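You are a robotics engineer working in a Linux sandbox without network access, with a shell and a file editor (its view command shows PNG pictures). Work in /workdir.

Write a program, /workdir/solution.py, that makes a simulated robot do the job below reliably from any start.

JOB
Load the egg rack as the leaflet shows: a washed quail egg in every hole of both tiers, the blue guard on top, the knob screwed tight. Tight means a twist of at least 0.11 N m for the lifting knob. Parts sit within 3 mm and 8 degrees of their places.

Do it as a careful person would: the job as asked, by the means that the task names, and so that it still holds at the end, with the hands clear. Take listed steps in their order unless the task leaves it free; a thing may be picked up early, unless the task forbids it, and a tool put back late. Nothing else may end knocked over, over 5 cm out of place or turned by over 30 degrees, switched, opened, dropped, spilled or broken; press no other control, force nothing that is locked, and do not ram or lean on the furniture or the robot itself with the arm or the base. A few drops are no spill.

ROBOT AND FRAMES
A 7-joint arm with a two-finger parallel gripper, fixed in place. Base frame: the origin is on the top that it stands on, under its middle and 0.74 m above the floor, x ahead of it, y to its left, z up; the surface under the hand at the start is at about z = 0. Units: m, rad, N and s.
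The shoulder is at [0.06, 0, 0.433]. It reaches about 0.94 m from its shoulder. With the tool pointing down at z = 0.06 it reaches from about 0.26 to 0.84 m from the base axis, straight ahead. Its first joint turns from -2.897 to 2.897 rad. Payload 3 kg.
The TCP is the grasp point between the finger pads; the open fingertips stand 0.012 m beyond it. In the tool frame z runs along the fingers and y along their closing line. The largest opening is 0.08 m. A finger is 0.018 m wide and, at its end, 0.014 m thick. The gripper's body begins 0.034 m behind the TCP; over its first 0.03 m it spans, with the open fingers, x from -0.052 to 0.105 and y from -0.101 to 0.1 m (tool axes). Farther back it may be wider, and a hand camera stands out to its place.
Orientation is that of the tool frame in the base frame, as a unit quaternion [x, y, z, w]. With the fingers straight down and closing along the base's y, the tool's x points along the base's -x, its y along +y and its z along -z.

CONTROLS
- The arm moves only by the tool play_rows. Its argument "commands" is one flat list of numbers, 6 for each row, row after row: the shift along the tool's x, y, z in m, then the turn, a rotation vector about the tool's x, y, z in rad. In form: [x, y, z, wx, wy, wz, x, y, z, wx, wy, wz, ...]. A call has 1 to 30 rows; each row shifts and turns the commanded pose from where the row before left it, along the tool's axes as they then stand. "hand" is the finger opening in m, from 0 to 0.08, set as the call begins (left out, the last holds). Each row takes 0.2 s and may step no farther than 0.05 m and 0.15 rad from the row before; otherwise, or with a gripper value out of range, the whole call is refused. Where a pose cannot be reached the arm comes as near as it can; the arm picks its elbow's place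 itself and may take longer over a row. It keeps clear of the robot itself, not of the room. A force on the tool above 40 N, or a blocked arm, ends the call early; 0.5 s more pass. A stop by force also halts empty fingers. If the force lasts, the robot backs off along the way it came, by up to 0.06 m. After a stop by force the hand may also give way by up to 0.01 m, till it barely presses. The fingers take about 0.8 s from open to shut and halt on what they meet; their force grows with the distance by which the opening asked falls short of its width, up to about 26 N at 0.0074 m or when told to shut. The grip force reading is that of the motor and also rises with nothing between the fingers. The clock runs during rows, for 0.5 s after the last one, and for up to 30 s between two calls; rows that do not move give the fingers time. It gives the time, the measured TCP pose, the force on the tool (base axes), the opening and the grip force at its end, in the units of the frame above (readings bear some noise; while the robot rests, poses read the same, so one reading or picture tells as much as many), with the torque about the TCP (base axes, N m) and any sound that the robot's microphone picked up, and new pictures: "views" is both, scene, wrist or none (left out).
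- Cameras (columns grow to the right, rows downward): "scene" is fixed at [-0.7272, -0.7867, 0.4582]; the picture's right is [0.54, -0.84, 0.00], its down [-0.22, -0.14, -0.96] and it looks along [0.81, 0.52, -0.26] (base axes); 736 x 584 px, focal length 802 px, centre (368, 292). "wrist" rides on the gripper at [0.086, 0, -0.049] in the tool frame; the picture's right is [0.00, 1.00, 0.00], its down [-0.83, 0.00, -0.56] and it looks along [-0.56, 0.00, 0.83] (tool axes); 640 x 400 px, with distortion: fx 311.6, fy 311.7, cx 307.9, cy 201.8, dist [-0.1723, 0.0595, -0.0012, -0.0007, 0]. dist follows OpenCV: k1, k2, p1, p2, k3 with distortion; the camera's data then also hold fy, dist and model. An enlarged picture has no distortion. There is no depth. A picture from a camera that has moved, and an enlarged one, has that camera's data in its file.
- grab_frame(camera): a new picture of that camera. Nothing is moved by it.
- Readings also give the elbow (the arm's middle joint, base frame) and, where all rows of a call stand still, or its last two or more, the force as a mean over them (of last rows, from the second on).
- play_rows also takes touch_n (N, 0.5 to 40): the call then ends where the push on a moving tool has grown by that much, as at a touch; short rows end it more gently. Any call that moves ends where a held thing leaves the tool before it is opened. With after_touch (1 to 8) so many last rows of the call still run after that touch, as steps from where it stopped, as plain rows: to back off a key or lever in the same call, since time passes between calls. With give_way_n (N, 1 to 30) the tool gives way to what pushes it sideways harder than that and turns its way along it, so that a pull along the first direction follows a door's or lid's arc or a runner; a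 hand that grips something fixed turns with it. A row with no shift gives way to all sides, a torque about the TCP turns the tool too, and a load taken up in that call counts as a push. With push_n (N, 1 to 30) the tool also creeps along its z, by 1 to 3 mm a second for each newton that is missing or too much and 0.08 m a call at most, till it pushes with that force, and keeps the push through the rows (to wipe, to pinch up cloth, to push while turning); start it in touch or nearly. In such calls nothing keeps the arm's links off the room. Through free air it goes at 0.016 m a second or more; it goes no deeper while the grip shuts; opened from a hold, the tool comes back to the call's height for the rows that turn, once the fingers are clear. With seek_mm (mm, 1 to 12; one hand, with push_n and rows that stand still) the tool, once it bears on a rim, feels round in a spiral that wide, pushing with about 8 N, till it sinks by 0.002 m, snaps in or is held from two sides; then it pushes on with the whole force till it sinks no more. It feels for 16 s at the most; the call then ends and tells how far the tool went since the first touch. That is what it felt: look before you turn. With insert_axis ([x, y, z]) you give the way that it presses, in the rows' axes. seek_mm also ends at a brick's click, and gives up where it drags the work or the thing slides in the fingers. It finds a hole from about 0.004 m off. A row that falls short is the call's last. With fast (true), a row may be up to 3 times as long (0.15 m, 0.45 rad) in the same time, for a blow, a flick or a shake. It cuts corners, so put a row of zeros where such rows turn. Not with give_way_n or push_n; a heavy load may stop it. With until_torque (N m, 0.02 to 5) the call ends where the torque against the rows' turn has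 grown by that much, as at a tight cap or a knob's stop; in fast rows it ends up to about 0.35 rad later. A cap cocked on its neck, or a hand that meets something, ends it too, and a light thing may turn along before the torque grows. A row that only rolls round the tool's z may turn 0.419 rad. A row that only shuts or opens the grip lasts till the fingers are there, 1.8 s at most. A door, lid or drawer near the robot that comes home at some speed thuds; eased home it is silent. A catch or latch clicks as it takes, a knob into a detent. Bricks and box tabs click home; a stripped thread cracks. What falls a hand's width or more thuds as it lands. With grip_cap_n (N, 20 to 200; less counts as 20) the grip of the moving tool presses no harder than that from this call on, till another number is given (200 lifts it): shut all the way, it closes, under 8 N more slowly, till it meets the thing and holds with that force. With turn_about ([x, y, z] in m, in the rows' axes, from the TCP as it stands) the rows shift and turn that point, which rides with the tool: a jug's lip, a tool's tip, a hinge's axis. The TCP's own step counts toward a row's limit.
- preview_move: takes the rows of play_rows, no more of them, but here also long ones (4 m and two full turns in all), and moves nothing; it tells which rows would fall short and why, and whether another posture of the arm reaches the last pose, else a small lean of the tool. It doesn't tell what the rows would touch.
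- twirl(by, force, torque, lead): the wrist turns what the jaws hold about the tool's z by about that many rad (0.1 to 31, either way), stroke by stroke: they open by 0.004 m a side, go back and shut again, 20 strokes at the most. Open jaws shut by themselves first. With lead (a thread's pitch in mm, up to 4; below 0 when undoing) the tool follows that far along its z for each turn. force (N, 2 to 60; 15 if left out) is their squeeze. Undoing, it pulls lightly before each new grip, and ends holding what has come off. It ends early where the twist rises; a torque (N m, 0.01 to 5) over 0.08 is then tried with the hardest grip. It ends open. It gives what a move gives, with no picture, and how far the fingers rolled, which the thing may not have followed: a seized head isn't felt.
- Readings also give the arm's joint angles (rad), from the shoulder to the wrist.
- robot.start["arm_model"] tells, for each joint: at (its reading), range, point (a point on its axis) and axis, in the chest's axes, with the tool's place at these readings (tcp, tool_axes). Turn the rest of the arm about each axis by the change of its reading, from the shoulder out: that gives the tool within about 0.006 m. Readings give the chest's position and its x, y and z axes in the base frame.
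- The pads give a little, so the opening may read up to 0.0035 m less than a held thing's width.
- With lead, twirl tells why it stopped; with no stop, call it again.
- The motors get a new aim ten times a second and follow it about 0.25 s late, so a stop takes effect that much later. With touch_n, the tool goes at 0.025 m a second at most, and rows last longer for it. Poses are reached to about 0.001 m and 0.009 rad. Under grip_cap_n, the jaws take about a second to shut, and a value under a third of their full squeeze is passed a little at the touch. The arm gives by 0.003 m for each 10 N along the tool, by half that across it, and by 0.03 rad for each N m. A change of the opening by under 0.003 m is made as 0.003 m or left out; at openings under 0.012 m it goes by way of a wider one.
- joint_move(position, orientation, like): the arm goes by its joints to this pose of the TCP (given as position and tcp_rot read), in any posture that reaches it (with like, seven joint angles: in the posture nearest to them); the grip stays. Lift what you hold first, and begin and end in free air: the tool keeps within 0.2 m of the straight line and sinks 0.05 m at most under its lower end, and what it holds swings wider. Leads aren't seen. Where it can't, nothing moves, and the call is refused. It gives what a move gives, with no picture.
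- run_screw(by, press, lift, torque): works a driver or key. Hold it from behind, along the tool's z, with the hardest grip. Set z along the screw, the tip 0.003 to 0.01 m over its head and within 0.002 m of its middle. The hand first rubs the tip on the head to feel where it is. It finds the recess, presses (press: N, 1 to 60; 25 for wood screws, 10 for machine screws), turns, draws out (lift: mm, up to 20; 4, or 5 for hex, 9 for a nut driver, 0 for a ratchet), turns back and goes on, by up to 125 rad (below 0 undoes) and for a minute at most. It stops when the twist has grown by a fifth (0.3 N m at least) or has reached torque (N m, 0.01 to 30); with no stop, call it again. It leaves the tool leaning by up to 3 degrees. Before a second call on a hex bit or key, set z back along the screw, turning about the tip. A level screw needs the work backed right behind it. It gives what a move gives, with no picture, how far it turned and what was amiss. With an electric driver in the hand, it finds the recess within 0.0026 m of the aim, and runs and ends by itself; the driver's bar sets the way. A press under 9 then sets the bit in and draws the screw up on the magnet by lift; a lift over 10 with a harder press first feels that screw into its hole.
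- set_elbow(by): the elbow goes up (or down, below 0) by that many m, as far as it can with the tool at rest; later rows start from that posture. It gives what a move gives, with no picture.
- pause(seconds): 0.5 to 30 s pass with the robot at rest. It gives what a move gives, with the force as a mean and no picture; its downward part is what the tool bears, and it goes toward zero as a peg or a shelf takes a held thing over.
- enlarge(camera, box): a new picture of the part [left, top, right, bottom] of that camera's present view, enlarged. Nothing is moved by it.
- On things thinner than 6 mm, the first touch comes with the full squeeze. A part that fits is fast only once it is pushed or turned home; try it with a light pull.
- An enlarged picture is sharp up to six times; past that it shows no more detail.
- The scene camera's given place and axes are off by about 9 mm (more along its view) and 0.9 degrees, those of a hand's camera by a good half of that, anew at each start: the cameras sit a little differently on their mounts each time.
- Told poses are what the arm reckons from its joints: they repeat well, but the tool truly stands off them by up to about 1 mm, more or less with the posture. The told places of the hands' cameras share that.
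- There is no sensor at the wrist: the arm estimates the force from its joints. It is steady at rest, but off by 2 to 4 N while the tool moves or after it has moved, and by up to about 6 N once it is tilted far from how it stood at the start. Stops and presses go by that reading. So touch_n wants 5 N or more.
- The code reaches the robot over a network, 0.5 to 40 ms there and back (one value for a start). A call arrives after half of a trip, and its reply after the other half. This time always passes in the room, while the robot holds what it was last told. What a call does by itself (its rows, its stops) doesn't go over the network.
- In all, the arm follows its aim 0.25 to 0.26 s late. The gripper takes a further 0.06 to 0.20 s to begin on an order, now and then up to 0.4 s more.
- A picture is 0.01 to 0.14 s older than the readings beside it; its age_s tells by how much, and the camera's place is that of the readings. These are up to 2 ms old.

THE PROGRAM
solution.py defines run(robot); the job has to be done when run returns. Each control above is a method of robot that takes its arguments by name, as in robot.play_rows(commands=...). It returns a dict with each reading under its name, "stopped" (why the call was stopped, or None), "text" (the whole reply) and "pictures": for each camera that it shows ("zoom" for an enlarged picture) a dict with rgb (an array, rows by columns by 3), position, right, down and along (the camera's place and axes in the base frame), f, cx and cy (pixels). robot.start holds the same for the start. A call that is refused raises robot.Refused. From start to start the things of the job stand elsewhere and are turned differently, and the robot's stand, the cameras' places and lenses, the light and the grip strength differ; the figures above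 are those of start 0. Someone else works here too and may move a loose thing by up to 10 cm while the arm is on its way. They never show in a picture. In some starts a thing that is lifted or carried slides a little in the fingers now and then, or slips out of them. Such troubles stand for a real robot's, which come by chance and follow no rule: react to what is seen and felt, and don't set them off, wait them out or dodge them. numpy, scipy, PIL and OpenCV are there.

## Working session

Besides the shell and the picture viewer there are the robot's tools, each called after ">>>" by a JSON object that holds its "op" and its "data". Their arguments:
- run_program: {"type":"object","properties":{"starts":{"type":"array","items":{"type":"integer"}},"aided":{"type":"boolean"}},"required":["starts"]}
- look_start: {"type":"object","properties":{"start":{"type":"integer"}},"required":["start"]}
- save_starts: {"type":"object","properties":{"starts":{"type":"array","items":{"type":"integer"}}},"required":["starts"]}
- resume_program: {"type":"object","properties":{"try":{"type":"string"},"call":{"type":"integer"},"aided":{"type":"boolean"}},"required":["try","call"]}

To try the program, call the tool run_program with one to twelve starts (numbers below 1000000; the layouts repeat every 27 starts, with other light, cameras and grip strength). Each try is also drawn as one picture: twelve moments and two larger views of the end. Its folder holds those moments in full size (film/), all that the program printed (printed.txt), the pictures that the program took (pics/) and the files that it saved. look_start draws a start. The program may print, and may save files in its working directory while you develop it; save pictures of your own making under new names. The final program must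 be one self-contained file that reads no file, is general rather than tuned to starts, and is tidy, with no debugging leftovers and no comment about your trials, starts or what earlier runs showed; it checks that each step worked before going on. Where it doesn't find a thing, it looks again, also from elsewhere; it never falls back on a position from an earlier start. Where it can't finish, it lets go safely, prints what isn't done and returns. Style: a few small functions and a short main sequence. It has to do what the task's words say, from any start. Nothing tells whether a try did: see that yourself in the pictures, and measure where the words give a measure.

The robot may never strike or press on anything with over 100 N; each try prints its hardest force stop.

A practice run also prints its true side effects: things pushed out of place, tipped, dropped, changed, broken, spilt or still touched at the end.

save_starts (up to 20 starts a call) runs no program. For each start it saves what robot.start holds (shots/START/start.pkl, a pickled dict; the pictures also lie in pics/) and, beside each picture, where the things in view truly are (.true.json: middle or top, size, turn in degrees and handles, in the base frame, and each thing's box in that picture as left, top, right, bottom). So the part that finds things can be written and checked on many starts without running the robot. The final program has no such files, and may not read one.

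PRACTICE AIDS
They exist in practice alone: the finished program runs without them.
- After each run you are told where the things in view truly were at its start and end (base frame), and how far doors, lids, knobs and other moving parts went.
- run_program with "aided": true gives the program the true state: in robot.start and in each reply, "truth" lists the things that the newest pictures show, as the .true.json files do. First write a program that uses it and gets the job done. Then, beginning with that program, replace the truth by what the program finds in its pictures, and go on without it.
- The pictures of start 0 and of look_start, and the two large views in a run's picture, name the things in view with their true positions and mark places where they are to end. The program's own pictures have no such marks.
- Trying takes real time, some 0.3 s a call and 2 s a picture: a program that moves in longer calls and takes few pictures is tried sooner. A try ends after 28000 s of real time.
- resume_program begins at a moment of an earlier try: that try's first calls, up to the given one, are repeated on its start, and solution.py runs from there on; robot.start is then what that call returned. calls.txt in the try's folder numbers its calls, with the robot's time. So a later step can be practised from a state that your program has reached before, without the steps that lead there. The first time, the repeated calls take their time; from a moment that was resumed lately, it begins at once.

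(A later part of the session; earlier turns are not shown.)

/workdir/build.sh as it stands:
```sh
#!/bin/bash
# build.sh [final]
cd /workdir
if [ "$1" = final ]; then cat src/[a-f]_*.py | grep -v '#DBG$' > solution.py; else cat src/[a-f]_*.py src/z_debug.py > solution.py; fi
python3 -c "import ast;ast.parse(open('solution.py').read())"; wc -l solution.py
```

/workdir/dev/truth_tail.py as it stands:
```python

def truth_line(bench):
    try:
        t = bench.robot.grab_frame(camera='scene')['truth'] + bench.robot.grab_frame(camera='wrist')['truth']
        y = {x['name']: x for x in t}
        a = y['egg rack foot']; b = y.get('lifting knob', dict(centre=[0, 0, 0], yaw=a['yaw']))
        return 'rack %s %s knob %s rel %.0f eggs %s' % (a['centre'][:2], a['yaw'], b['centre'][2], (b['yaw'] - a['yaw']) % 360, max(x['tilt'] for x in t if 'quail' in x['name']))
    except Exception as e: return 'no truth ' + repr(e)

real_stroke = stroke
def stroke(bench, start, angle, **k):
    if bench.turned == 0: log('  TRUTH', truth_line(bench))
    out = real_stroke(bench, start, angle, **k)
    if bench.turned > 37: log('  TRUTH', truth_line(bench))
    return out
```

View /workdir/runs/071_start315/film.png

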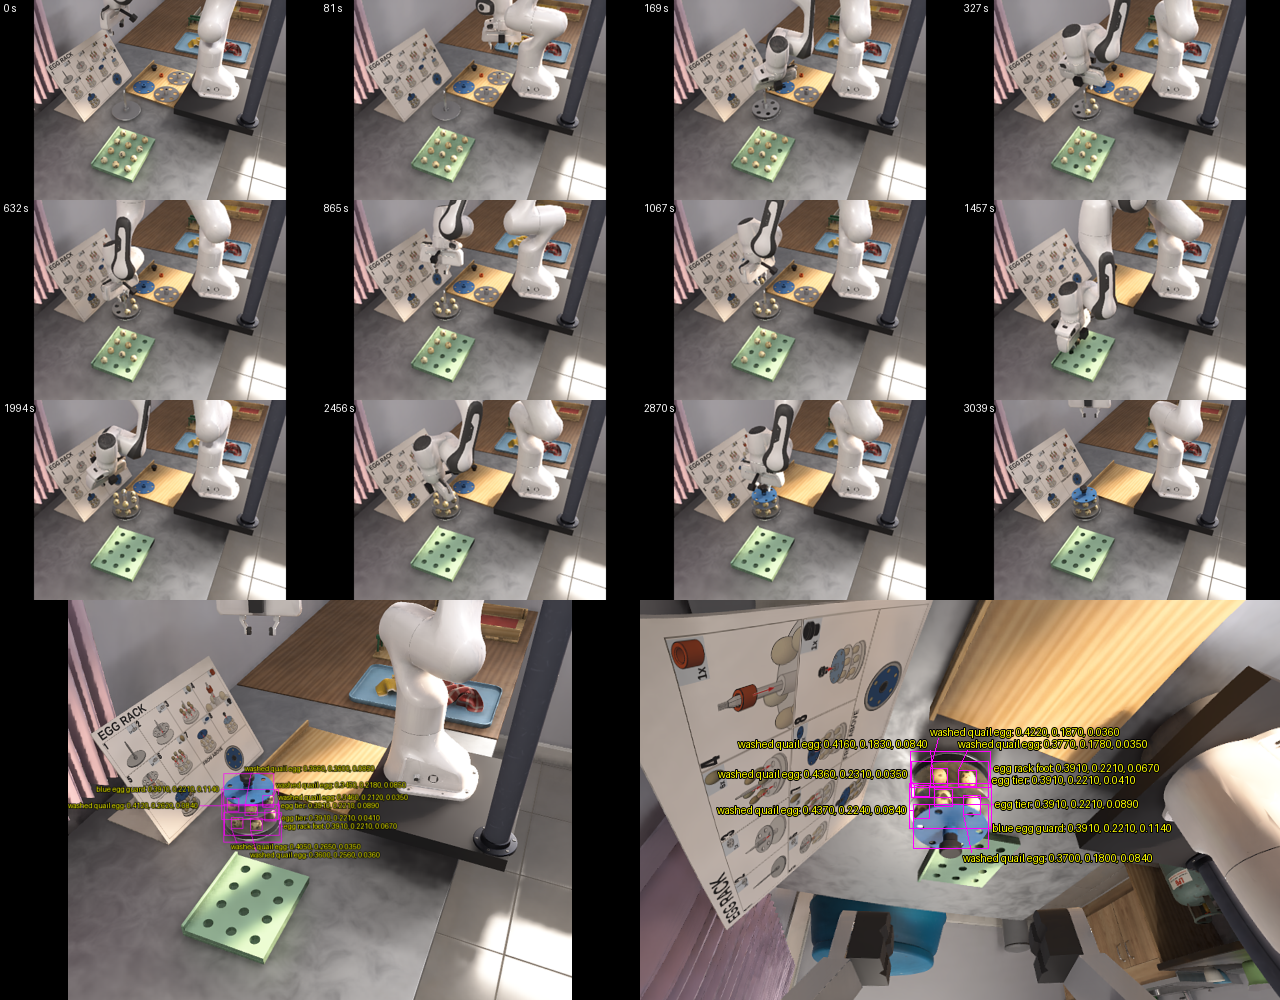

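```bash
cd /workdir && cat src/d_arm.py && cat src/b_shapes.py && cat src/a_head.py
```

```text
# ---------------------------------------------------------------- the arm

SHOULDER = np.array([0.06, 0.0])
STAND = np.array([(-0.21, -0.135), (0.147, 0.205)])          # corners of the plate that carries the arm
PAD = np.array([0.0, 0.0, 0.003])                            # the middle of the pads, in the tool frame
HAND_BOXES = np.array([((-0.021, -0.103, -0.060), (0.021, 0.103, -0.034)),      # body
                       ((-0.030, -0.103, -0.107), (0.030, 0.103, -0.060)),
                       ((-0.053, -0.018, -0.085), (-0.020, 0.018, -0.046)),     # box on its back
                       ((0.078, -0.014, -0.084), (0.113, 0.014, -0.049)),       # camera
                       ((0.020, -0.006, -0.100), (0.050, 0.006, -0.080)),       # its bracket
                       ((0.050, -0.006, -0.092), (0.080, 0.006, -0.068)),
                       ((-0.045, -0.045, -0.107), (0.045, 0.045, -0.098)),      # flange
                       ((-0.060, -0.103, -0.150), (0.050, 0.103, -0.107)),
                       ((-0.048, -0.048, -0.260), (0.048, 0.048, -0.150))])
STAND_BULK = np.vstack([balls(polygon(np.array([(-0.2, -0.125, 0.085), (0.137, -0.125, 0.085),
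                                                (0.137, 0.195, 0.085), (-0.2, 0.195, 0.085)]), 24)[:, 0], 0.02),
                        column(0.04, 0.12, 0.9, (-0.16, 0.167))])
TRUNK_BULK = np.vstack([column(0.072, 0.13, 0.3, SHOULDER), column(0.095, 0.36, 0.44, SHOULDER)])
POSTURES = [(0, 0), (1, 0), (-1, 0), (0.4, 1.9), (-0.4, -1.9)]      # first guesses for the 3rd and 5th joint
SWIVELLED = [(1.2, -1.3), (-1.2, 1.3), (1.9, 1.5), (-1.9, -1.5)]    # with the elbow far to one side
TRAVEL_HEIGHT, SAFE_HEIGHT = 0.195, 0.33
CHANCE = np.random.default_rng(0)


def attitude(yaw, lean):
    """The tool's turn. Its camera looks toward `yaw`, and the hand's top leans that way by `lean`."""
    return frame(turn=yaw * UP) @ frame(turn=(0, lean + np.pi, 0))


def told_pose(reply):
    return frame(reply["position"], Rotation.from_quat(reply["tcp_rot"]).as_rotvec())


def box_gaps(tools, boxes, bulk):
    """For each tool pose, the least gap between the hand's boxes and the balls."""
    local = np.einsum("nbi,nij->nbj", bulk[:, :3] - tools[:, None, :3, 3], tools[:, :3, :3]).astype(np.float32)
    gaps = [np.linalg.norm(local - np.clip(local, low, high), axis=2) for low, high in boxes.astype(np.float32)]
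    return np.min(np.min(gaps, 0) - bulk[:, 3], 1, initial=1.0)


def ball_gaps(centres, radii, bulk):
    """For each set of balls, (n, m, 3), the least gap to the other balls."""
    gaps = cdist(centres.reshape(-1, 3), bulk[:, :3]) - bulk[:, 3]
    return np.min(gaps.min(1, initial=1.0).reshape(len(centres), -1) - radii, 1)


def joint_rates(tools, pivots, axes):
    """How each joint shifts and turns the tool."""
    return np.dstack([np.cross(axes, tools[:, None, :3, 3] - pivots), 0.3 * axes])


class Arm:
    """The robot's moves, and the model of its joints."""

    def __init__(self, robot):
        self.robot = robot
        model, chest = robot.start["arm_model"], np.array(robot.start["chest position"])
        self.home, self.home_pose = np.array(model["at"]), told_pose(robot.start)
        self.low, self.high = np.array(model["range"]).T
        self.pivots = model["point"] + chest
        self.axes = model["axis"] / np.linalg.norm(model["axis"], axis=1)[:, None]
        self.offsets = np.zeros(7)          # how far the joints truly stand off their readings
        self.note(robot.start)

    def note(self, reply):
        self.joints, self.opening = np.array(reply["joint angles"]), reply["grip_width"]
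        self.pose = self.strays(self.joints[None], self.offsets)[0] @ told_pose(reply)
        self.force = np.array(reply["wrist_force"]) #DBG
        return reply

    def strays(self, joints, offsets):
        """For rows of joint angles: how these offsets displace the tool."""
        return self.forward(joints + offsets)[0] @ inv(self.forward(joints)[0])

    def forward(self, joints):
        """For rows of joint angles: the tool's poses, and each joint's pivot and axis."""
        links, pivots, axes = np.tile(np.eye(4), (len(joints), 1, 1)), [], []
        for angles, pivot, axis in zip((joints - self.home).T[..., None, None], self.pivots, self.axes):
            pivots.append(links[:, :3, :3] @ pivot + links[:, :3, 3])
            axes.append(links[:, :3, :3] @ axis)
            cross = np.cross(np.eye(3), axis)
            links[:, :3, :3] = links[:, :3, :3] @ (np.eye(3) + np.sin(angles) * cross
                                                   + (1 - np.cos(angles)) * (cross @ cross))
            links[:, :3, 3] = pivots[-1] - links[:, :3, :3] @ pivot
        return links @ self.home_pose, np.stack(pivots, 1), np.stack(axes, 1)

    def inverse(self, goals, joints, rounds, ease=1.0):
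        """Joint angles for the goals, from the given ones on and away from their stops; and which arrive."""
        for left in range(rounds, 0, -1):
            tools, pivots, axes = self.forward(joints)
            turn = Rotation.from_matrix(goals[:, :3, :3] @ tools[:, :3, :3].transpose(0, 2, 1))
            error = np.c_[goals[:, :3, 3] - tools[:, :3, 3], 0.3 * turn.as_rotvec()][..., None]
            rates = joint_rates(tools, pivots, axes)
            push = (0.6 * (np.exp((self.low - joints) / 0.12) - np.exp((joints - self.high) / 0.12))
                    - joints * [0, 0, 0.08, 0, 0, 0, 0])[..., None] * ease * (left > 4)
            back = rates.transpose(0, 2, 1)
            step = (push + rates @ np.linalg.solve(back @ rates + 1e-4 * np.eye(6), error - back @ push))[..., 0]
            joints = np.clip(joints + step / np.maximum(1, abs(step).max(1) / 0.4)[:, None], self.low, self.high)
        return joints, np.linalg.norm(error[..., 0], axis=1) < 0.0005

    def links(self, joints):
        """Balls along the wrist and the forearm: their centres for each posture, and their radii."""
        _, pivots, axes = self.forward(joints)
        elbow, wrist, side = pivots[:, 3], pivots[:, 5], axes[:, 5]
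        up = -axes[:, 4]
        centres = [pivots[:, 6] - 0.1 * axes[:, 6], wrist, wrist + 0.075 * side, wrist + 0.1 * up + 0.07 * side,
                   wrist + 0.2 * up + 0.03 * side, wrist + 0.32 * up, elbow]
        return np.stack(centres, 1), np.array([0.06, 0.06, 0.055, 0.045, 0.06, 0.07, 0.1])

    def shoulder_gaps(self, joints):
        """How much nearer the wrist and the hand may come to the shoulder's housing."""
        tools, pivots, axes = self.forward(joints)
        housing = pivots[:, 1, None] + axes[:, 1, None] * [[-0.065], [0], [0.065]]
        centres, radii = self.links(joints)
        wrist = np.linalg.norm(centres[:, :3, None] - housing[:, None], axis=3).min(2) - radii[:3] - 0.1
        local = np.einsum("nbi,nij->nbj", housing - tools[:, None, :3, 3], tools[:, :3, :3])[:, :, None]
        hand = np.linalg.norm(local - np.clip(local, HAND_BOXES[:, 0], HAND_BOXES[:, 1]), axis=3) - 0.075
        return np.minimum(wrist.min(1), hand.min((1, 2)))

    def rows(self, pose, goals, step):
        rows = []
        for goal in goals:
            change = inv(pose) @ goal
            turn = Rotation.from_matrix(change[:3, :3]).as_rotvec()
            count = int(max(np.linalg.norm(change[:3, 3]) / step, np.linalg.norm(turn) / 0.12)) + 1
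            rows += [np.r_[Rotation.from_rotvec(-turn * k / count).apply(change[:3, 3]), turn] / count
                     for k in range(count)]
            pose = goal
        return np.array(rows)

    def reaches(self, goals):
        commands = self.rows(self.pose, goals, 0.03)[:30].ravel().tolist()
        return "would fall short" not in self.robot.preview_move(commands=commands)["text"]

    def move(self, *goals, step=0.03, aim=None, **options):
        """Go through the goals on straight lines. Tells why the move was stopped, if it was.

        `aim` is the pose commanded last, for a tool that something has held off it.
        """
        rows = self.rows(self.pose if aim is None else aim, goals, step)
        for first in range(0, len(rows), 30):
            reply = self.note(self.robot.play_rows(commands=rows[first:first + 30].ravel().tolist(), **options))
            if reply["stopped"]:
                return reply["stopped"]

    def grip(self, opening, **options):
        self.note(self.robot.play_rows(commands=[0.0] * 6, hand=opening, **options))

    def rest(self):
        self.note(self.robot.pause(seconds=0.5))

    def rise(self):
        return self.move(shifted(self.pose, max(0.0, SAFE_HEIGHT - self.pose[2, 3]) * UP), step=0.015)

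    def swing(self, joints, halvings=3):
        """Go to a posture on a straight line of the joints. Tells why the move was stopped, if it was."""
        if abs(joints - self.joints)[:6].max() < 1.3 or not halvings:
            goal = self.forward(joints[None])[0][0]
            try:
                return self.note(self.robot.joint_move(
                    position=goal[:3, 3].tolist(), orientation=Rotation.from_matrix(goal[:3, :3]).as_quat().tolist(),
                    like=joints.tolist()))["stopped"]
            except self.robot.Refused:
                if not halvings:
                    return self.move(goal)
        return self.swing((self.joints + joints) / 2, halvings - 1) or self.swing(joints, halvings - 1)


class Planner:
    """Rates ways of the tool by how clear they keep of the things, the room and the joints' stops."""

    def __init__(self, arm, things, opening, load, whim):
        self.arm, self.load, self.whim = arm, load, whim
        self.boxes = np.vstack([HAND_BOXES, finger_boxes(opening)])
        self.small = np.vstack([np.zeros((0, 4))] + [t.bulk() for t in things if t.shape not in (LEAFLET, WALL)])
        self.room = np.vstack([STAND_BULK] + [t.bulk() for t in things if t.shape in (LEAFLET, WALL)])

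    def hand_risk(self, tools):
        """1 is a touch."""
        corners = np.vstack([np.stack(np.meshgrid(*box.T), -1).reshape(-1, 3) for box in HAND_BOXES])
        lowest = (tools[:, 2, :3] @ corners.T).min(1) + tools[:, 2, 3]
        middle = tools[:, :3, 3].mean(0)
        span = np.linalg.norm(tools[:, :3, 3] - middle, axis=1).max()
        small, room = (bulk[np.linalg.norm(bulk[:, :3] - middle, axis=1) - bulk[:, 3] < span + reach]
                       for bulk, reach in ((self.small, 0.19), (np.vstack([self.room, TRUNK_BULK]), 0.3)))
        return np.max([np.exp(-(box_gaps(tools, self.boxes, small) - 0.0005) / 0.003),
                       np.exp(-(box_gaps(tools, self.boxes, room) - 0.003) / 0.012),
                       np.exp(-(lowest - 0.018) / 0.003)], 0)

    def arm_risk(self, joints):
        centres, radii = self.arm.links(joints)
        gaps = [ball_gaps(centres, radii, np.vstack([self.room, self.small[::3]])) - 0.005,
                ball_gaps(centres[:, :3], radii[:3], TRUNK_BULK), self.arm.shoulder_gaps(joints),
                np.min(centres[..., 2] - radii, 1) - 0.03]
        stops = np.minimum(joints - self.arm.low, self.arm.high - joints).min(1)
        return np.maximum(np.exp(-np.min(gaps, 0) / 0.015), np.exp(-(stops - 0.03) / 0.08))

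    def working_risk(self, joints):
        """As arm_risk, and the arm has to be able to move the tool every way."""
        agility = np.linalg.svd(joint_rates(*self.arm.forward(joints)), compute_uv=False)[:, -1]
        return np.maximum(self.arm_risk(joints), np.exp(-(agility - 0.02) / 0.025))

    def rate(self, ways, guesses=POSTURES):
        """The cost of each way, (n, k, 4, 4), infinite if it can't be gone; and the posture to begin it in."""
        ways = np.array(ways)
        costs, postures = np.full(len(ways), np.inf), np.zeros((len(ways), 7))
        risks = self.hand_risk(ways.reshape(-1, 4, 4)).reshape(len(ways), -1).max(1)
        clear = np.repeat(np.flatnonzero(risks < 1), len(guesses))
        if not len(clear):
            return costs, postures
        first = ways[clear, 0]
        azimuth = np.arctan2(*(first[:, :2, 3] - SHOULDER).T[::-1])
        elbow, wrist = np.resize(guesses, (len(clear), 2)).T
        roll = wrapped(azimuth - np.arctan2(-first[:, 0, 1], first[:, 1, 1]) - 0.8 * wrist + 0.8) - 0.8
        joints = np.stack(np.broadcast_arrays(azimuth - elbow, 0.4, elbow, 2.3, wrist, 0.7 - 0.3 * abs(wrist), roll), 1)
        begin, arrived = self.arm.inverse(first, np.clip(joints, self.arm.low, self.arm.high), 30)
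        joints, risk = begin, self.working_risk(begin)
        for goals in ways[clear].transpose(1, 0, 2, 3)[1:]:
            joints, there = self.arm.inverse(goals, joints, 8, 0.3)
            arrived, risk = arrived & there, np.maximum(risk, self.working_risk(joints))
        total = (2 * risks[clear] + risk + 0.06 * abs(begin[:, [2, 4]]).sum(1)
                 + 0.05 * abs(begin - self.arm.joints).max(1) + self.whim * CHANCE.random(len(ways))[clear])
        for k in np.flatnonzero(arrived & (risk < 1)):
            if total[k] < costs[clear[k]]:
                costs[clear[k]], postures[clear[k]] = total[k], begin[k]
        return costs, postures

    def clear(self, first, last):
        """Whether the risk on a straight line of the joints is small, or no more than at its start."""
        joints = np.linspace(first, last, 4 + int(abs(last - first).max() * 14))
        tools = self.arm.forward(joints)[0]
        gaps = box_gaps(tools, self.boxes, self.small)
        if self.load is not None:
            centres = np.einsum("nij,bj->nbi", tools[:, :3, :3], self.load[:, :3]) + tools[:, None, :3, 3]
            gaps = np.min([gaps, centres[..., 2].min(1) - 0.03,
                           ball_gaps(centres, self.load[:, 3], np.vstack([self.small, self.room, TRUNK_BULK]))], 0)
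        risks = np.array([self.hand_risk(tools), self.arm_risk(joints), np.exp(-(gaps - 0.012) / 0.02)])
        return np.all(risks <= np.maximum(0.7, 1.05 * risks[:, :1]))

    def way_up(self, joints):
        """From this posture to the height for travel, if the way is clear."""
        tool = self.arm.forward(joints[None])[0]
        rise = TRAVEL_HEIGHT - tool[0, 2, 3]
        (above,), (arrived,) = self.arm.inverse(shifted(tool, rise * UP), joints[None], 10, 0.3)
        return [joints, above] if rise > 0.015 and arrived and self.clear(joints, above) else [joints]

    def route(self, goal):
        """Postures that lead to the goal: ways branch out from both ends toward high postures till two meet."""
        trees = [[self.way_up(end)] for end in (self.arm.joints, goal)]
        for turn in range(400):
            way = trees[turn % 2][-1]
            if turn:
                target = self.arm.joints + CHANCE.random(7) * (goal - self.arm.joints)
                target = target * [1, 0, 0.3, 0, 1, 0, 1] + [0, 0, 0, 2.3, 0, 0.8, 0] + CHANCE.normal(0, 0.25, 7)
                way = min(trees[turn % 2], key=lambda known: np.linalg.norm(known[-1] - target))
                way = way + [way[-1] + (target - way[-1]) * CHANCE.uniform(0.15, 1)]
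                if not self.clear(*way[-2:]):
                    continue
                trees[turn % 2].append(way)
            other = min(trees[1 - turn % 2], key=lambda known: np.linalg.norm(known[-1] - way[-1]))
            if all(self.clear(end, (way[-1] + other[-1]) / 2) for end in (way[-1], other[-1])):
                log('  route', turn, len(way + other)) if turn > 20 else 0 #DBG
                return (other + way[::-1] if turn % 2 else way + other[::-1])[1:]
        return []


# ---------------------------------------------------------------- the things
# An outline is an array of short strokes, (n, 2, 3), as seen from the point `eye`.

DISCS = {"tier": (0.066, 0.0105), "guard": (0.058, 0.006)}      # radius of the disc and of its holes
HOLE_CIRCLE, DISC_TOP = 0.046, 0.003
HEX_CORNER, HEX_TOP, TAPER_TOP, STUD_RADIUS, STUD_TOP = 0.0058, 0.113, 0.119, 0.0029, 0.134
EGG_RADII, EGG_TAPER = np.array([0.0132, 0.0132, 0.0164]), 0.14        # it stands on its pointed end
EGG_MIDDLE = 0.017 * UP
TRAY_SIZE, BOARD_SIZE = np.array([(0.282, 0.308), (0.179, 0.220)])
TRAY_TOP, BOARD_TOP, EGG_ON_BOARD = 0.010, 0.022, 0.013
EGG_IN_TIER = -0.0050                   # an egg's lower end, from its tier's underside
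LOWER_SEAT, SPACER_SEAT, UPPER_SEAT, GUARD_SEAT, KNOB_SEAT = 0.024, 0.057, 0.073, 0.106, 0.122


def line(a, b, count=8):
    along = (np.arange(count)[:, None] + [0.5, 0.51]) / count
    return a + along[..., None] * np.subtract(b, a)


def polygon(corners, count=8):
    return np.vstack([line(a, b, count) for a, b in zip(corners, np.roll(corners, -1, 0))])


def circle(radius, z, count, eye=None, side=0, middle=(0, 0, 0)):
    """A level circle; side 1 keeps the half nearest to the eye, -1 the farther half."""
    ring = polar(radius, np.linspace(0, 2 * np.pi, count, False)[:, None] + [0, 0.01], z)
    if eye is not None:
        ring = ring[side * np.sum(ring[:, 0, :2] * (eye - middle - ring[:, 0])[:, :2], 1) >= 0]
    return ring + middle


def flanks(radius, low, high, eye):
    """The two sides of an upright cylinder, where the eye is far enough off its axis."""
    off = radius / np.hypot(*eye[:2])
    if off > 0.4:
        return np.zeros((0, 2, 3))
    angles = np.arctan2(eye[1], eye[0]) + np.arccos(off) * np.array([-1, 1])
    return np.vstack([line(polar(radius, a, low), polar(radius, a, high), 10) for a in angles])


def disc_outline(name, height):
    radius, hole = DISCS[name]

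    def outline(eye):
        corners = np.arange(6) * SIXTH
        return np.vstack([circle(radius, DISC_TOP, 96, eye, -1), polygon(polar(0.0061, corners, height), 4)]
                         + [circle(hole, DISC_TOP, 24, eye, 1, m) for m in polar(HOLE_CIRCLE, corners)])
    return outline


def lathed(rings):
    """Points on the rings (radius, z) of a turned part."""
    radii, heights = np.transpose(rings)[..., None]
    return polar(radii, YAWS, heights).reshape(-1, 3)


def silhouette(pieces, eye):
    """The outline of a part that is made of convex pieces, each given by points on it."""
    across = np.linalg.svd(eye[None])[2][1:]

    def flat(points):
        return ((points - eye) @ across.T / ((eye - points) @ eye)[:, None]).astype(np.float32)

    hulls = [piece[cv2.convexHull(flat(piece), returnPoints=False).ravel()] for piece in pieces]
    strokes = []
    for hull in hulls:
        loop = np.vstack([hull, hull[:1]])
        run = np.r_[0, np.cumsum(np.linalg.norm(np.diff(flat(loop), axis=0), axis=1))]
        marks = (np.arange(56)[:, None] + [0, 0.1]) * run[-1] / 56
        ends = np.stack([np.interp(marks, run, values) for values in loop.T], -1)
        others = [flat(other) for other in hulls if other is not hull]
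        strokes.append(ends[[all(cv2.pointPolygonTest(other, point, False) < 0 for other in others)
                             for point in flat(ends[:, 0]).tolist()]])
    return np.vstack(strokes)


SPACER_PIECES = [lathed([(0.011, 0), (0.0115, 0.0005), (0.0115, 0.0155), (0.011, 0.016)])]
KNOB_PIECES = [lathed([(0.0103, 0), (0.011, 0.0007), (0.011, 0.015)]),
               lathed([(0.014, 0.014), (0.017, 0.017), (0.017, 0.027), (0.014, 0.030)])]


def turned_outline(pieces, radius, z):
    """A silhouette, and the near half of a circle on the part's top where the eye sees that."""
    return lambda eye: np.vstack([silhouette(pieces, eye), circle(radius, z, 24 * int(eye[2] > z + 0.02), eye, 1)])


def on_shell(directions):
    """The points of an egg's shell that go with these points of a unit ball, from the egg's middle."""
    return directions * EGG_RADII * (1 + EGG_TAPER * directions[..., 2:] * [1, 1, 0])


def egg_outline(eye):
    ray = (eye - EGG_MIDDLE) / EGG_RADII
    distance = np.linalg.norm(ray)
    across = np.linalg.svd(ray[None])[2][1:]
    return on_shell(circle(np.sqrt(1 - distance ** -2), 0, 64)[..., :2] @ across + ray / distance ** 2) + EGG_MIDDLE


def post_outline(eye, low):
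    """The stud, and the hexagonal post down to the height `low`."""
    strokes = [circle(0.002, STUD_TOP, 12), flanks(STUD_RADIUS, 0.123, 0.132, eye)]
    for corner in np.arange(6) * SIXTH if low < HEX_TOP else ():
        facing = polar(1, corner + SIXTH * np.array([-0.5, 0.5])) @ eye > HEX_CORNER
        shoulder = polar(HEX_CORNER, corner, HEX_TOP)
        if facing.any():
            strokes += [line(polar(HEX_CORNER, corner, low), shoulder, 12),
                        line(shoulder, polar(STUD_RADIUS, corner, TAPER_TOP), 4)]
        if facing[1]:
            strokes.append(line(shoulder, polar(HEX_CORNER, corner + SIXTH, HEX_TOP), 5))
    return np.vstack(strokes)


def rack_shape(parts):
    """The rack with these parts on it, whose poses are given in its own frame."""
    discs = [part for part in parts if part.shape in (TIER, GUARD)]
    level = discs[-1].pose[2, 3] + DISC_TOP if discs else 0.0
    eggs = [part.pose for part in parts if part.shape is EGG and part.pose[2, 3] > level - 0.013]
    bare = max([0.05] + [part.pose[2, 3] + part.shape.height + 0.002 for part in parts if part.shape is not EGG])

    def outline(eye):
        if discs:
            radius, hole = DISCS[discs[-1].shape.name]
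            strokes = [circle(radius, level, 96, eye, -1)]
            strokes += [circle(hole, level, 24, eye, 1, m) for m in polar(HOLE_CIRCLE, np.arange(6) * SIXTH)
                        if eye is not None and not any(np.linalg.norm(egg[:2, 3] - m[:2]) < 0.01 for egg in eggs)]
        else:
            strokes = [circle(0.0695, 0.011, 72, eye, -1), circle(0.0118, 0.0235, 16, eye, -1)]
        if eye is not None:
            strokes += [apply(egg, egg_outline(apply(inv(egg), eye))[::3]) for egg in eggs]
            strokes += [post_outline(eye, bare)] if bare < STUD_TOP else []
        return np.vstack(strokes)

    bulk = [column(0.0075, 0.02, 0.112), column(0.005, 0.117, 0.132)] + [part.bulk() for part in parts]
    return Shape("rack", outline, np.vstack(bulk), rest=0.0, period=SIXTH, width=0.011, tips=0.042)


def tray_shape(name, size, top, rim):
    """A flat tray or board with a rim along its +x side."""
    x, y = size / 2
    strokes = np.vstack([line((-x, side, top), (x - 0.008, side, top), 30) for side in (-y, y)]
                        + [line((edge, -y, z), (edge, y, z), 30) for edge, z in ((-x, top), (x, rim))])
    bulk = balls(line((x - 0.003, -y, rim - 0.004), (x - 0.003, y, rim - 0.004), 60)[:, 0], 0.0045)
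    return Shape(name, lambda eye: strokes, bulk, rest=0.0, period=2 * np.pi)


def on_leaflet(across, up):
    """A point of the leaflet, which leans back along +x."""
    return np.stack(np.broadcast_arrays(up * 0.5, across, up * 0.866), -1)


def leaflet_outline(eye):
    strokes = [line(on_leaflet(-0.21, s), on_leaflet(0.21, s), 40) for s in (0.001, 0.091, 0.297)]
    if eye is not None:
        strokes += [line(on_leaflet(y, 0), on_leaflet(y, 0.297), 20) for y in (-0.21, 0.21)]
    return np.vstack(strokes)


def pads_outline(eye):
    """The tip, the outer side and the back of each dark pad of the wide open hand, in the tool frame."""
    pad = np.vstack([line((0.0091, 0.041, 0.0096), (0.0091, 0.048, 0.0096), 8),
                     line((0.0091, 0.0492, -0.0045), (0.0091, 0.0492, 0.0085), 12),
                     line((0.0071, 0.048, -0.0056), (-0.0069, 0.048, -0.0056), 10)])
    return np.vstack([pad, pad * [1, -1, 1]])


def column(radius, low, high, xy=(0, 0)):
    """Balls (x, y, z, radius) that fill an upright cylinder."""
    heights = np.linspace(low, high, int((high - low) / radius) + 2)
    return np.array([(*xy, z, radius) for z in heights])


def balls(points, radius):
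    points = np.reshape(points, (-1, 3))
    return np.c_[points, np.full(len(points), radius)]


def disc_bulk(radius, height):
    return np.vstack([column(0.011, 0.008, height - 0.008),
                      balls(polar(radius - 0.002, np.arange(24) * 15 * DEG, 0.0015), 0.002),
                      balls(polar(radius * np.array([[0.4], [0.7]]), np.arange(12) * 30 * DEG, -0.001), 0.0)])


@dataclass(eq=False)
class Shape:
    name: str
    outline: Callable
    bulk: np.ndarray            # balls that the hand has to keep clear of
    rest: float = TRAY_TOP      # the height of its underside where it is kept
    period: float = 0.0         # it looks the same after this turn; 0 if it is round
    height: float = 0.0
    width: float = 0.022        # where it is gripped
    tips: float = 0.0           # how far above its underside the fingertips end
    blot: tuple = ()            # if found by colour: weights of log R, G, B; radius; height
    least: float = 0.15         # the score at which a search has found it
    pieces: tuple = ()          # if it may topple: its convex pieces,
    tilts: tuple = ()           # and the tilts (degrees) in which it comes to rest

    @property
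    def opening(self):
        return self.width + (0.006 if self is EGG else 0.012)

    @property
    def radius(self):
        return np.max(np.linalg.norm(self.bulk[:, :2], axis=1) + self.bulk[:, 3])

    def underside(self, pose):
        return min((apply(pose, piece)[:, 2].min() for piece in self.pieces), default=pose[2, 3])

    def resting(self, spot, turn):
        """Its pose when it is turned like this and rests with its middle over the spot."""
        pose = shifted(turn, -apply(turn, self.height / 2 * UP))
        return shifted(pose, spot - self.underside(pose) * UP)


TIER = Shape("tier", disc_outline("tier", 0.033), disc_bulk(0.066, 0.033),
             period=SIXTH, height=0.033, tips=0.018, least=0.25)
GUARD = Shape("guard", disc_outline("guard", 0.016), disc_bulk(0.058, 0.016),
              period=SIXTH, height=0.016, tips=0.005, least=0.25)
SPACER = Shape("spacer", turned_outline(SPACER_PIECES, 0.0062, 0.0147), column(0.012, 0.007, 0.009),
               height=0.016, width=0.023, tips=0.003, blot=((1, -1, 0), 0.011, 0.010), least=0.25,
               pieces=SPACER_PIECES, tilts=(0, 90))
KNOB = Shape("knob", turned_outline(KNOB_PIECES, 0.014, 0.030), column(0.018, 0.015, 0.018),
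             height=0.030, width=0.034, tips=0.014, blot=((-0.5, -0.5, 0), 0.017, 0.021), least=0.48,
             pieces=KNOB_PIECES, tilts=(0, 70.5, 90, 180))
EGG = Shape("egg", egg_outline, np.array([(0, 0, 0.0195, 0.0137), (0, 0, 0.011, 0.011)]), rest=EGG_ON_BOARD,
            height=0.034, width=0.027, tips=0.0108, blot=((1, -1, 0), 0.0135, 0.019), least=0.1)
TRAY = tray_shape("tray", TRAY_SIZE, TRAY_TOP, 0.030)
BOARD = tray_shape("egg board", BOARD_SIZE, BOARD_TOP, 0.032)
LEAFLET = Shape("leaflet", leaflet_outline,
                balls(on_leaflet(*np.meshgrid(np.linspace(-0.21, 0.21, 15), np.linspace(0, 0.3, 11))), 0.025),
                rest=0.0, period=2 * np.pi)
PADS = Shape("pads", pads_outline, None, period=np.pi)
WALL = Shape("wall", None, balls((20.15, 0, 0.3), 20.0))        # behind the leaflet, as one huge ball


@dataclass(eq=False)
class Thing:
    shape: Shape
    pose: np.ndarray
    skin: tuple = ()            # an egg's speckles

    def middle(self):
        return apply(self.pose, self.shape.height / 2 * UP)

    def bulk(self):
        return np.c_[apply(self.pose, self.shape.bulk[:, :3]), self.shape.bulk[:, 3]]


def finger_boxes(opening):
    """Boxes (lower corner, upper corner) round the two fingers, in the tool frame."""
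    near = opening / 2
    boxes = [((-0.009, near, -0.009), (0.009, near + 0.014, 0.012)),
             ((-0.010, near + 0.006, -0.016), (0.010, near + 0.020, -0.009)),
             ((-0.011, near + 0.010, -0.036), (0.011, near + 0.027, -0.016))]
    return np.sort([np.multiply(box, (1, side, 1)) for box in boxes for side in (1, -1)], axis=1)


"""Load the egg rack: tier, six eggs, spacer, tier, six eggs, guard, knob.

Lengths are in m, angles in rad, poses are 4x4 matrices. A thing's frame lies in
the middle of its underside, with z up.
"""
from collections import Counter
from contextlib import suppress
from copy import copy
from dataclasses import dataclass
from itertools import chain, islice, product
from typing import Callable

import cv2
import numpy as np
from scipy.optimize import least_squares
from scipy.spatial.distance import cdist
from scipy.spatial.transform import Rotation

DEG = np.pi / 180
SIXTH = 60 * DEG
UP = np.array([0.0, 0.0, 1.0])
YAWS = np.arange(36) * 10 * DEG
inv = np.linalg.inv


class Trouble(Exception):
    """A step did not work."""


class Lost(Trouble):
    """A part is not where it was thought to be."""


# ---------------------------------------------------------------- geometry

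def frame(position=(0, 0, 0), turn=(0, 0, 0)):
    pose = np.eye(4)
    pose[:3, :3] = Rotation.from_rotvec(turn).as_matrix()
    pose[:3, 3] = position
    return pose


def upright(xy, z, yaw=0.0):
    return frame((xy[0], xy[1], z), (0, 0, yaw))


def shifted(pose, shift):
    return frame(shift) @ pose


def nudged(pose, step):
    """The pose shifted by step[:3] and turned about its origin by step[3:], in base axes."""
    return frame(pose[:3, 3] + step[:3], step[3:]) @ frame(-pose[:3, 3]) @ pose


def apply(pose, points):
    return np.asarray(points) @ pose[:3, :3].T + pose[:3, 3]


def unit(vector):
    return vector / (np.linalg.norm(vector) + 1e-12)


def yaw_of(pose):
    return np.arctan2(pose[1, 0], pose[0, 0])


def tilt_of(pose):
    return np.arccos(min(1.0, abs(pose[2, 2])))


def angle_between(a, b):
    return Rotation.from_matrix(a[:3, :3].T @ b[:3, :3]).magnitude()


def apart(a, b):
    """The distance between two poses, as seen from above."""
    return np.linalg.norm(a[:2, 3] - b[:2, 3])


def polar(radius, angle, z=0.0):
    return np.stack(np.broadcast_arrays(radius * np.cos(angle), radius * np.sin(angle), z), -1)


def wrapped(angle, period=2 * np.pi):
    return (angle + period / 2) % period - period / 2
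```

```bash
cd /workdir && head -c 1500 runs/071_start315/calls.txt; echo; awk 'NR%60==0' runs/071_start315/calls.txt | cut -c1-150; ./build.sh && cat dev/truth_tail.py >> solution.py && tail -5 solution.py; cat dev/lg.sh; cat dev/creep.py
```

```text
1 1.1 s play_rows
2 2.9 s joint_move
3 4.7 s joint_move
4 5.7 s pause
5 5.7 s grab_frame
6 7.6 s joint_move
7 8.6 s pause
8 8.6 s grab_frame
9 10.4 s joint_move
10 11.4 s pause
11 11.4 s grab_frame
12 13.3 s joint_move
13 14.3 s pause
14 14.4 s grab_frame
15 16.2 s joint_move
16 17.2 s pause
17 17.2 s grab_frame
18 34.0 s joint_move
19 35.4 s joint_move
20 36.4 s pause
21 36.4 s enlarge
22 37.8 s joint_move
23 39.6 s joint_move
24 41.3 s joint_move
25 43.0 s joint_move
26 44.8 s joint_move
27 45.8 s pause
28 45.8 s enlarge
29 47.6 s joint_move
30 49.2 s joint_move
31 50.8 s joint_move
32 52.4 s joint_move
33 53.4 s pause
34 53.4 s enlarge
35 55.9 s joint_move
36 58.2 s joint_move
37 59.2 s pause
38 59.2 s enlarge
39 61.4 s joint_move
40 63.4 s joint_move
41 64.6 s joint_move
42 65.6 s pause
43 65.7 s enlarge
44 67.0 s joint_move
45 68.8 s joint_move
46 70.5 s joint_move
47 72.3 s joint_move
48 74.0 s joint_move
49 75.8 s joint_move
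50 76.8 s pause
51 76.8 s enlarge
52 81.4 s joint_move
53 83.0 s joint_move
54 84.6 s joint_move
55 86.2 s joint_move
56 87.8 s joint_move
57 88.8 s pause
58 88.8 s grab_frame
59 91.0 s joint_move
60 92.0 s pause
61 92.0 s grab_frame
62 94.4 s joint_move
63 95.4 s pause
64 95.4 s grab_frame
65 99.5 s joint_move
66 100.5 s pause
67 100.5 s grab_frame
68 103.2 s joint_move
69 104.2 s pause
70 104.2 s enlarge
71 105.4 s joint_move
72 106.4 s pause
73 106.4 s enlarge
74 108.4 s joint_move
75 109.4 s pause
76 109.4 s enlarge
77 113.0 s joint_move
78 114
60 92.0 s pause
120 171.1 s play_rows
180 250.3 s pause
240 322.0 s play_rows
300 390.6 s joint_move
360 470.1 s enlarge
420 553.8 s pause
480 638.0 s pause
540 715.6 s play_rows
600 783.2 s joint_move
660 857.0 s joint_move
720 945.5 s enlarge
780 1034.9 s play_rows
840 1099.6 s joint_move
900 1165.8 s joint_move
960 1239.7 s play_rows
1020 1313.9 s play_rows
1080 1389.6 s play_rows
1140 1461.6 s joint_move
1200 1543.7 s joint_move
1260 1622.5 s play_rows
1320 1697.9 s joint_move
1380 1778.5 s enlarge
1440 1859.8 s enlarge
1500 1933.0 s joint_move
1560 1999.2 s enlarge
1620 2075.0 s joint_move
1680 2158.1 s pause
1740 2237.2 s joint_move
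1800 2315.5 s enlarge
1860 2402.8 s enlarge
1920 2476.8 s enlarge
1980 2558.8 s joint_move
2040 2637.7 s play_rows
2100 2724.1 s pause
2160 2825.7 s play_rows
2220 2966.0 s play_rows
1771 solution.py
def stroke(bench, start, angle, **k):
    if bench.turned == 0: log('  TRUTH', truth_line(bench))
    out = real_stroke(bench, start, angle, **k)
    if bench.turned > 37: log('  TRUTH', truth_line(bench))
    return out
#!/bin/bash
# lg.sh RUNDIRGLOB [pattern]
for d in /workdir/runs/$1; do echo "== $(basename $d)"; grep -v '  search\|stock\|scenery' $d/log.txt | grep -E "${2:-.}" | cut -c1-${3:-170}; done
import pickle,sys,glob,numpy as np
for f in sorted(sum((glob.glob(f'/workdir/runs/{p}/kept.pkl') for p in sys.argv[1:]),[])):
    K=pickle.load(open(f,'rb'))['kept']; print(f.split('/')[-2])
    rack=None; H={}; marks={}
    for k in K:
        for t in k['truth'] or []:
            if t['name']=='egg rack foot': rack=t
        n=len(k['mounted']); marks.setdefault(n,k['call'])
    for k in K:
        for t in k['truth'] or []:
            if 'quail' in t['name'] and rack:
                d=np.subtract(t['centre'][:2],rack['centre'][:2])
                if abs(np.linalg.norm(d)-0.046)<0.004 and (abs(t['centre'][2]-0.0355)<0.002 or abs(t['centre'][2]-0.0845)<0.002):
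                    key=(int(t['centre'][2]>0.06),int(round((np.degrees(np.arctan2(d[1],d[0]))-rack['yaw'])/60))%6)
                    h=H.setdefault(key,[])
                    if not h or h[-1][1]!=t['tilt']: h.append((k['call'],t['tilt']))
    print('   calls at mounted count',{n:marks.get(n) for n in (7,8,9,15,16,17)})
    for key in sorted(H):
        if H[key][-1][1]>=4: print('  ',key,' '.join('%d:%d'%x for x in H[key]))
```

>>> {"op": "run_program", "data": {"starts": [315,313,342], "aided": true}}

```text
start 315: the program ran to its end; ended at 1648 s after 1367 calls; force stops 0; side effects: none; picture: runs/072_start315/film.png
truly, at the start (base frame, m): egg rack foot middle [0.391, 0.221, 0.067], turned -108.0 degrees; egg tier middle [0.255, 0.033, 0.027], turned -94.0 degrees; washed quail egg middle [0.212, 0.534, 0.03], turned -90.0 degrees; washed quail egg middle [0.213, 0.482, 0.03], turned 0.0 degrees; washed quail egg middle [0.213, 0.43, 0.03], turned 90.0 degrees; washed quail egg middle [0.214, 0.378, 0.03], turned -180.0 degrees; washed quail egg middle [0.264, 0.535, 0.03], turned -90.0 degrees; washed quail egg middle [0.265, 0.483, 0.03], turned 0.0 degrees; egg tier middle [0.243, -0.126, 0.027], turned -94.0 degrees; washed quail egg middle [0.265, 0.431, 0.03], turned 90.0 degrees; washed quail egg middle [0.266, 0.379, 0.03], turned -180.0 degrees; washed quail egg middle [0.316, 0.535, 0.03], turned -90.0 degrees; washed quail egg middle [0.317, 0.483, 0.03], turned 0.0 degrees; washed quail egg middle [0.317, 0.431, 0.03], turned 90.0 degrees; washed quail egg middle [0.318, 0.379, 0.03], turned -180.0 degrees; orange spacer middle [0.342, -0.104, 0.018], turned -87.0 degrees
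truly, at the end (base frame, m): egg rack foot middle [0.391, 0.221, 0.067], turned -108.0 degrees; egg tier middle [0.255, 0.033, 0.027], turned -94.0 degrees; washed quail egg middle [0.427, 0.193, 0.036], turned -138.0 degrees; washed quail egg middle [0.264, 0.485, 0.03], turned -8.0 degrees; washed quail egg middle [0.348, 0.204, 0.035], turned -163.0 degrees; washed quail egg middle [0.317, 0.432, 0.03], turned 62.0 degrees; washed quail egg middle [0.355, 0.25, 0.036], turned -38.0 degrees; washed quail egg middle [0.434, 0.238, 0.035], turned -31.0 degrees; egg tier middle [0.391, 0.221, 0.041], turned 21.0 degrees; washed quail egg middle [0.265, 0.432, 0.03], turned 87.0 degrees; washed quail egg middle [0.384, 0.176, 0.036], turned 18.0 degrees; washed quail egg middle [0.317, 0.535, 0.03], turned -94.0 degrees; washed quail egg middle [0.317, 0.484, 0.03], turned -2.0 degrees; washed quail egg middle [0.398, 0.267, 0.036], turned -156.0 degrees; washed quail egg middle [0.317, 0.379, 0.03], turned 176.0 degrees; orange spacer middle [0.342, -0.104, 0.018], turned -87.0 degrees
Not finished: can't find the egg. Still to do: put on 1 x guard, put on 1 x tier, put on 1 x spacer, put on 1 x knob, put on 7 x egg, screw the knob tight.
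mounted 6 real 1009 s, cpu 253 s

start 313: the program ran to its end; ended at 988 s after 728 calls; force stops 0; side effects: none; picture: runs/072_start313/film.png
truly, at the start (base frame, m): egg rack foot middle [0.299, -0.135, 0.067], turned -64.0 degrees; egg tier middle [0.11, -0.22, 0.027], turned -130.0 degrees; washed quail egg middle [0.466, 0.162, 0.03], turned -136.0 degrees; washed quail egg middle [0.429, 0.126, 0.03], turned -46.0 degrees; washed quail egg middle [0.392, 0.089, 0.03], turned 44.0 degrees; washed quail egg middle [0.354, 0.053, 0.03], turned 134.0 degrees; washed quail egg middle [0.502, 0.125, 0.03], turned -136.0 degrees; washed quail egg middle [0.465, 0.088, 0.03], turned -46.0 degrees; egg tier middle [0.006, -0.342, 0.027], turned -130.0 degrees; washed quail egg middle [0.428, 0.052, 0.03], turned 44.0 degrees; washed quail egg middle [0.391, 0.016, 0.03], turned 134.0 degrees; washed quail egg middle [0.539, 0.087, 0.03], turned -136.0 degrees; washed quail egg middle [0.501, 0.051, 0.03], turned -46.0 degrees; washed quail egg middle [0.464, 0.015, 0.03], turned 44.0 degrees; washed quail egg middle [0.427, -0.021, 0.03], turned 134.0 degrees; orange spacer middle [0.099, -0.398, 0.018], turned -3.0 degrees
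truly, at the end (base frame, m): egg rack foot middle [0.33, -0.152, 0.067], turned -61.0 degrees; egg tier middle [0.33, -0.152, 0.089], turned -120.0 degrees; washed quail egg middle [0.376, -0.153, 0.036], turned 171.0 degrees; washed quail egg middle [0.307, -0.192, 0.084], turned -133.0 degrees; washed quail egg middle [0.355, -0.113, 0.036], turned -122.0 degrees; washed quail egg middle [0.284, -0.152, 0.085], turned -155.0 degrees; egg tier middle [0.33, -0.152, 0.041], turned -62.0 degrees; washed quail egg middle [0.309, -0.111, 0.036], turned -153.0 degrees; washed quail egg middle [0.307, -0.112, 0.084], turned 4.0 degrees; washed quail egg middle [0.353, -0.191, 0.085], turned 17.0 degrees; washed quail egg middle [0.353, -0.112, 0.085], turned 74.0 degrees; washed quail egg middle [0.376, -0.152, 0.085], turned 35.0 degrees; blue egg guard middle [0.33, -0.152, 0.114], turned -61.0 degrees; lifting knob middle [0.33, -0.152, 0.137], turned -37.0 degrees; egg rack leaflet middle [0.572, -0.297, 0.133], turned -129.0 degrees; green egg board middle [0.449, 0.067, 0.016], turned -136.0 degrees
The rack is loaded and its knob is tight.
mounted 17 real 648 s, cpu 87 s

start 342: the program ran to its end; ended at 1017 s after 751 calls; force stops 0; side effects: none; picture: runs/072_start342/film.png
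truly, at the start (base frame, m): egg rack foot middle [0.391, 0.221, 0.067], turned -108.0 degrees; egg tier middle [0.255, 0.033, 0.027], turned -94.0 degrees; washed quail egg middle [0.213, 0.534, 0.03], turned -90.0 degrees; washed quail egg middle [0.213, 0.482, 0.03], turned 0.0 degrees; washed quail egg middle [0.213, 0.43, 0.03], turned 90.0 degrees; washed quail egg middle [0.214, 0.378, 0.03], turned -180.0 degrees; washed quail egg middle [0.265, 0.534, 0.03], turned -90.0 degrees; washed quail egg middle [0.265, 0.483, 0.03], turned 0.0 degrees; egg tier middle [0.243, -0.126, 0.027], turned -94.0 degrees; washed quail egg middle [0.265, 0.431, 0.03], turned 90.0 degrees; washed quail egg middle [0.266, 0.379, 0.03], turned -180.0 degrees; washed quail egg middle [0.317, 0.535, 0.03], turned -90.0 degrees; washed quail egg middle [0.317, 0.483, 0.03], turned 0.0 degrees; washed quail egg middle [0.317, 0.431, 0.03], turned 90.0 degrees; washed quail egg middle [0.318, 0.379, 0.03], turned -180.0 degrees; orange spacer middle [0.342, -0.104, 0.018], turned -87.0 degrees
truly, at the end (base frame, m): egg rack foot middle [0.391, 0.226, 0.067], turned -102.0 degrees; egg tier middle [0.391, 0.226, 0.089], turned -44.0 degrees; washed quail egg middle [0.402, 0.271, 0.036], turned 149.0 degrees; washed quail egg middle [0.347, 0.213, 0.035], turned -170.0 degrees; washed quail egg middle [0.347, 0.214, 0.084], turned -51.0 degrees; washed quail egg middle [0.38, 0.182, 0.084], turned 82.0 degrees; egg tier middle [0.391, 0.226, 0.041], turned 16.0 degrees; washed quail egg middle [0.358, 0.258, 0.036], turned 139.0 degrees; washed quail egg middle [0.435, 0.239, 0.085], turned -75.0 degrees; washed quail egg middle [0.403, 0.271, 0.085], turned 26.0 degrees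; washed quail egg middle [0.424, 0.194, 0.084], turned -93.0 degrees; washed quail egg middle [0.358, 0.258, 0.084], turned 125.0 degrees; blue egg guard middle [0.391, 0.226, 0.114], turned -42.0 degrees; lifting knob middle [0.391, 0.226, 0.137], turned -101.0 degrees; egg rack leaflet middle [0.615, 0.148, 0.133], turned -94.0 degrees; tier board middle [0.314, -0.052, 0.016], turned -94.0 degrees
The rack is loaded and its knob is tight.
mounted 17 real 681 s, cpu 85 s
```

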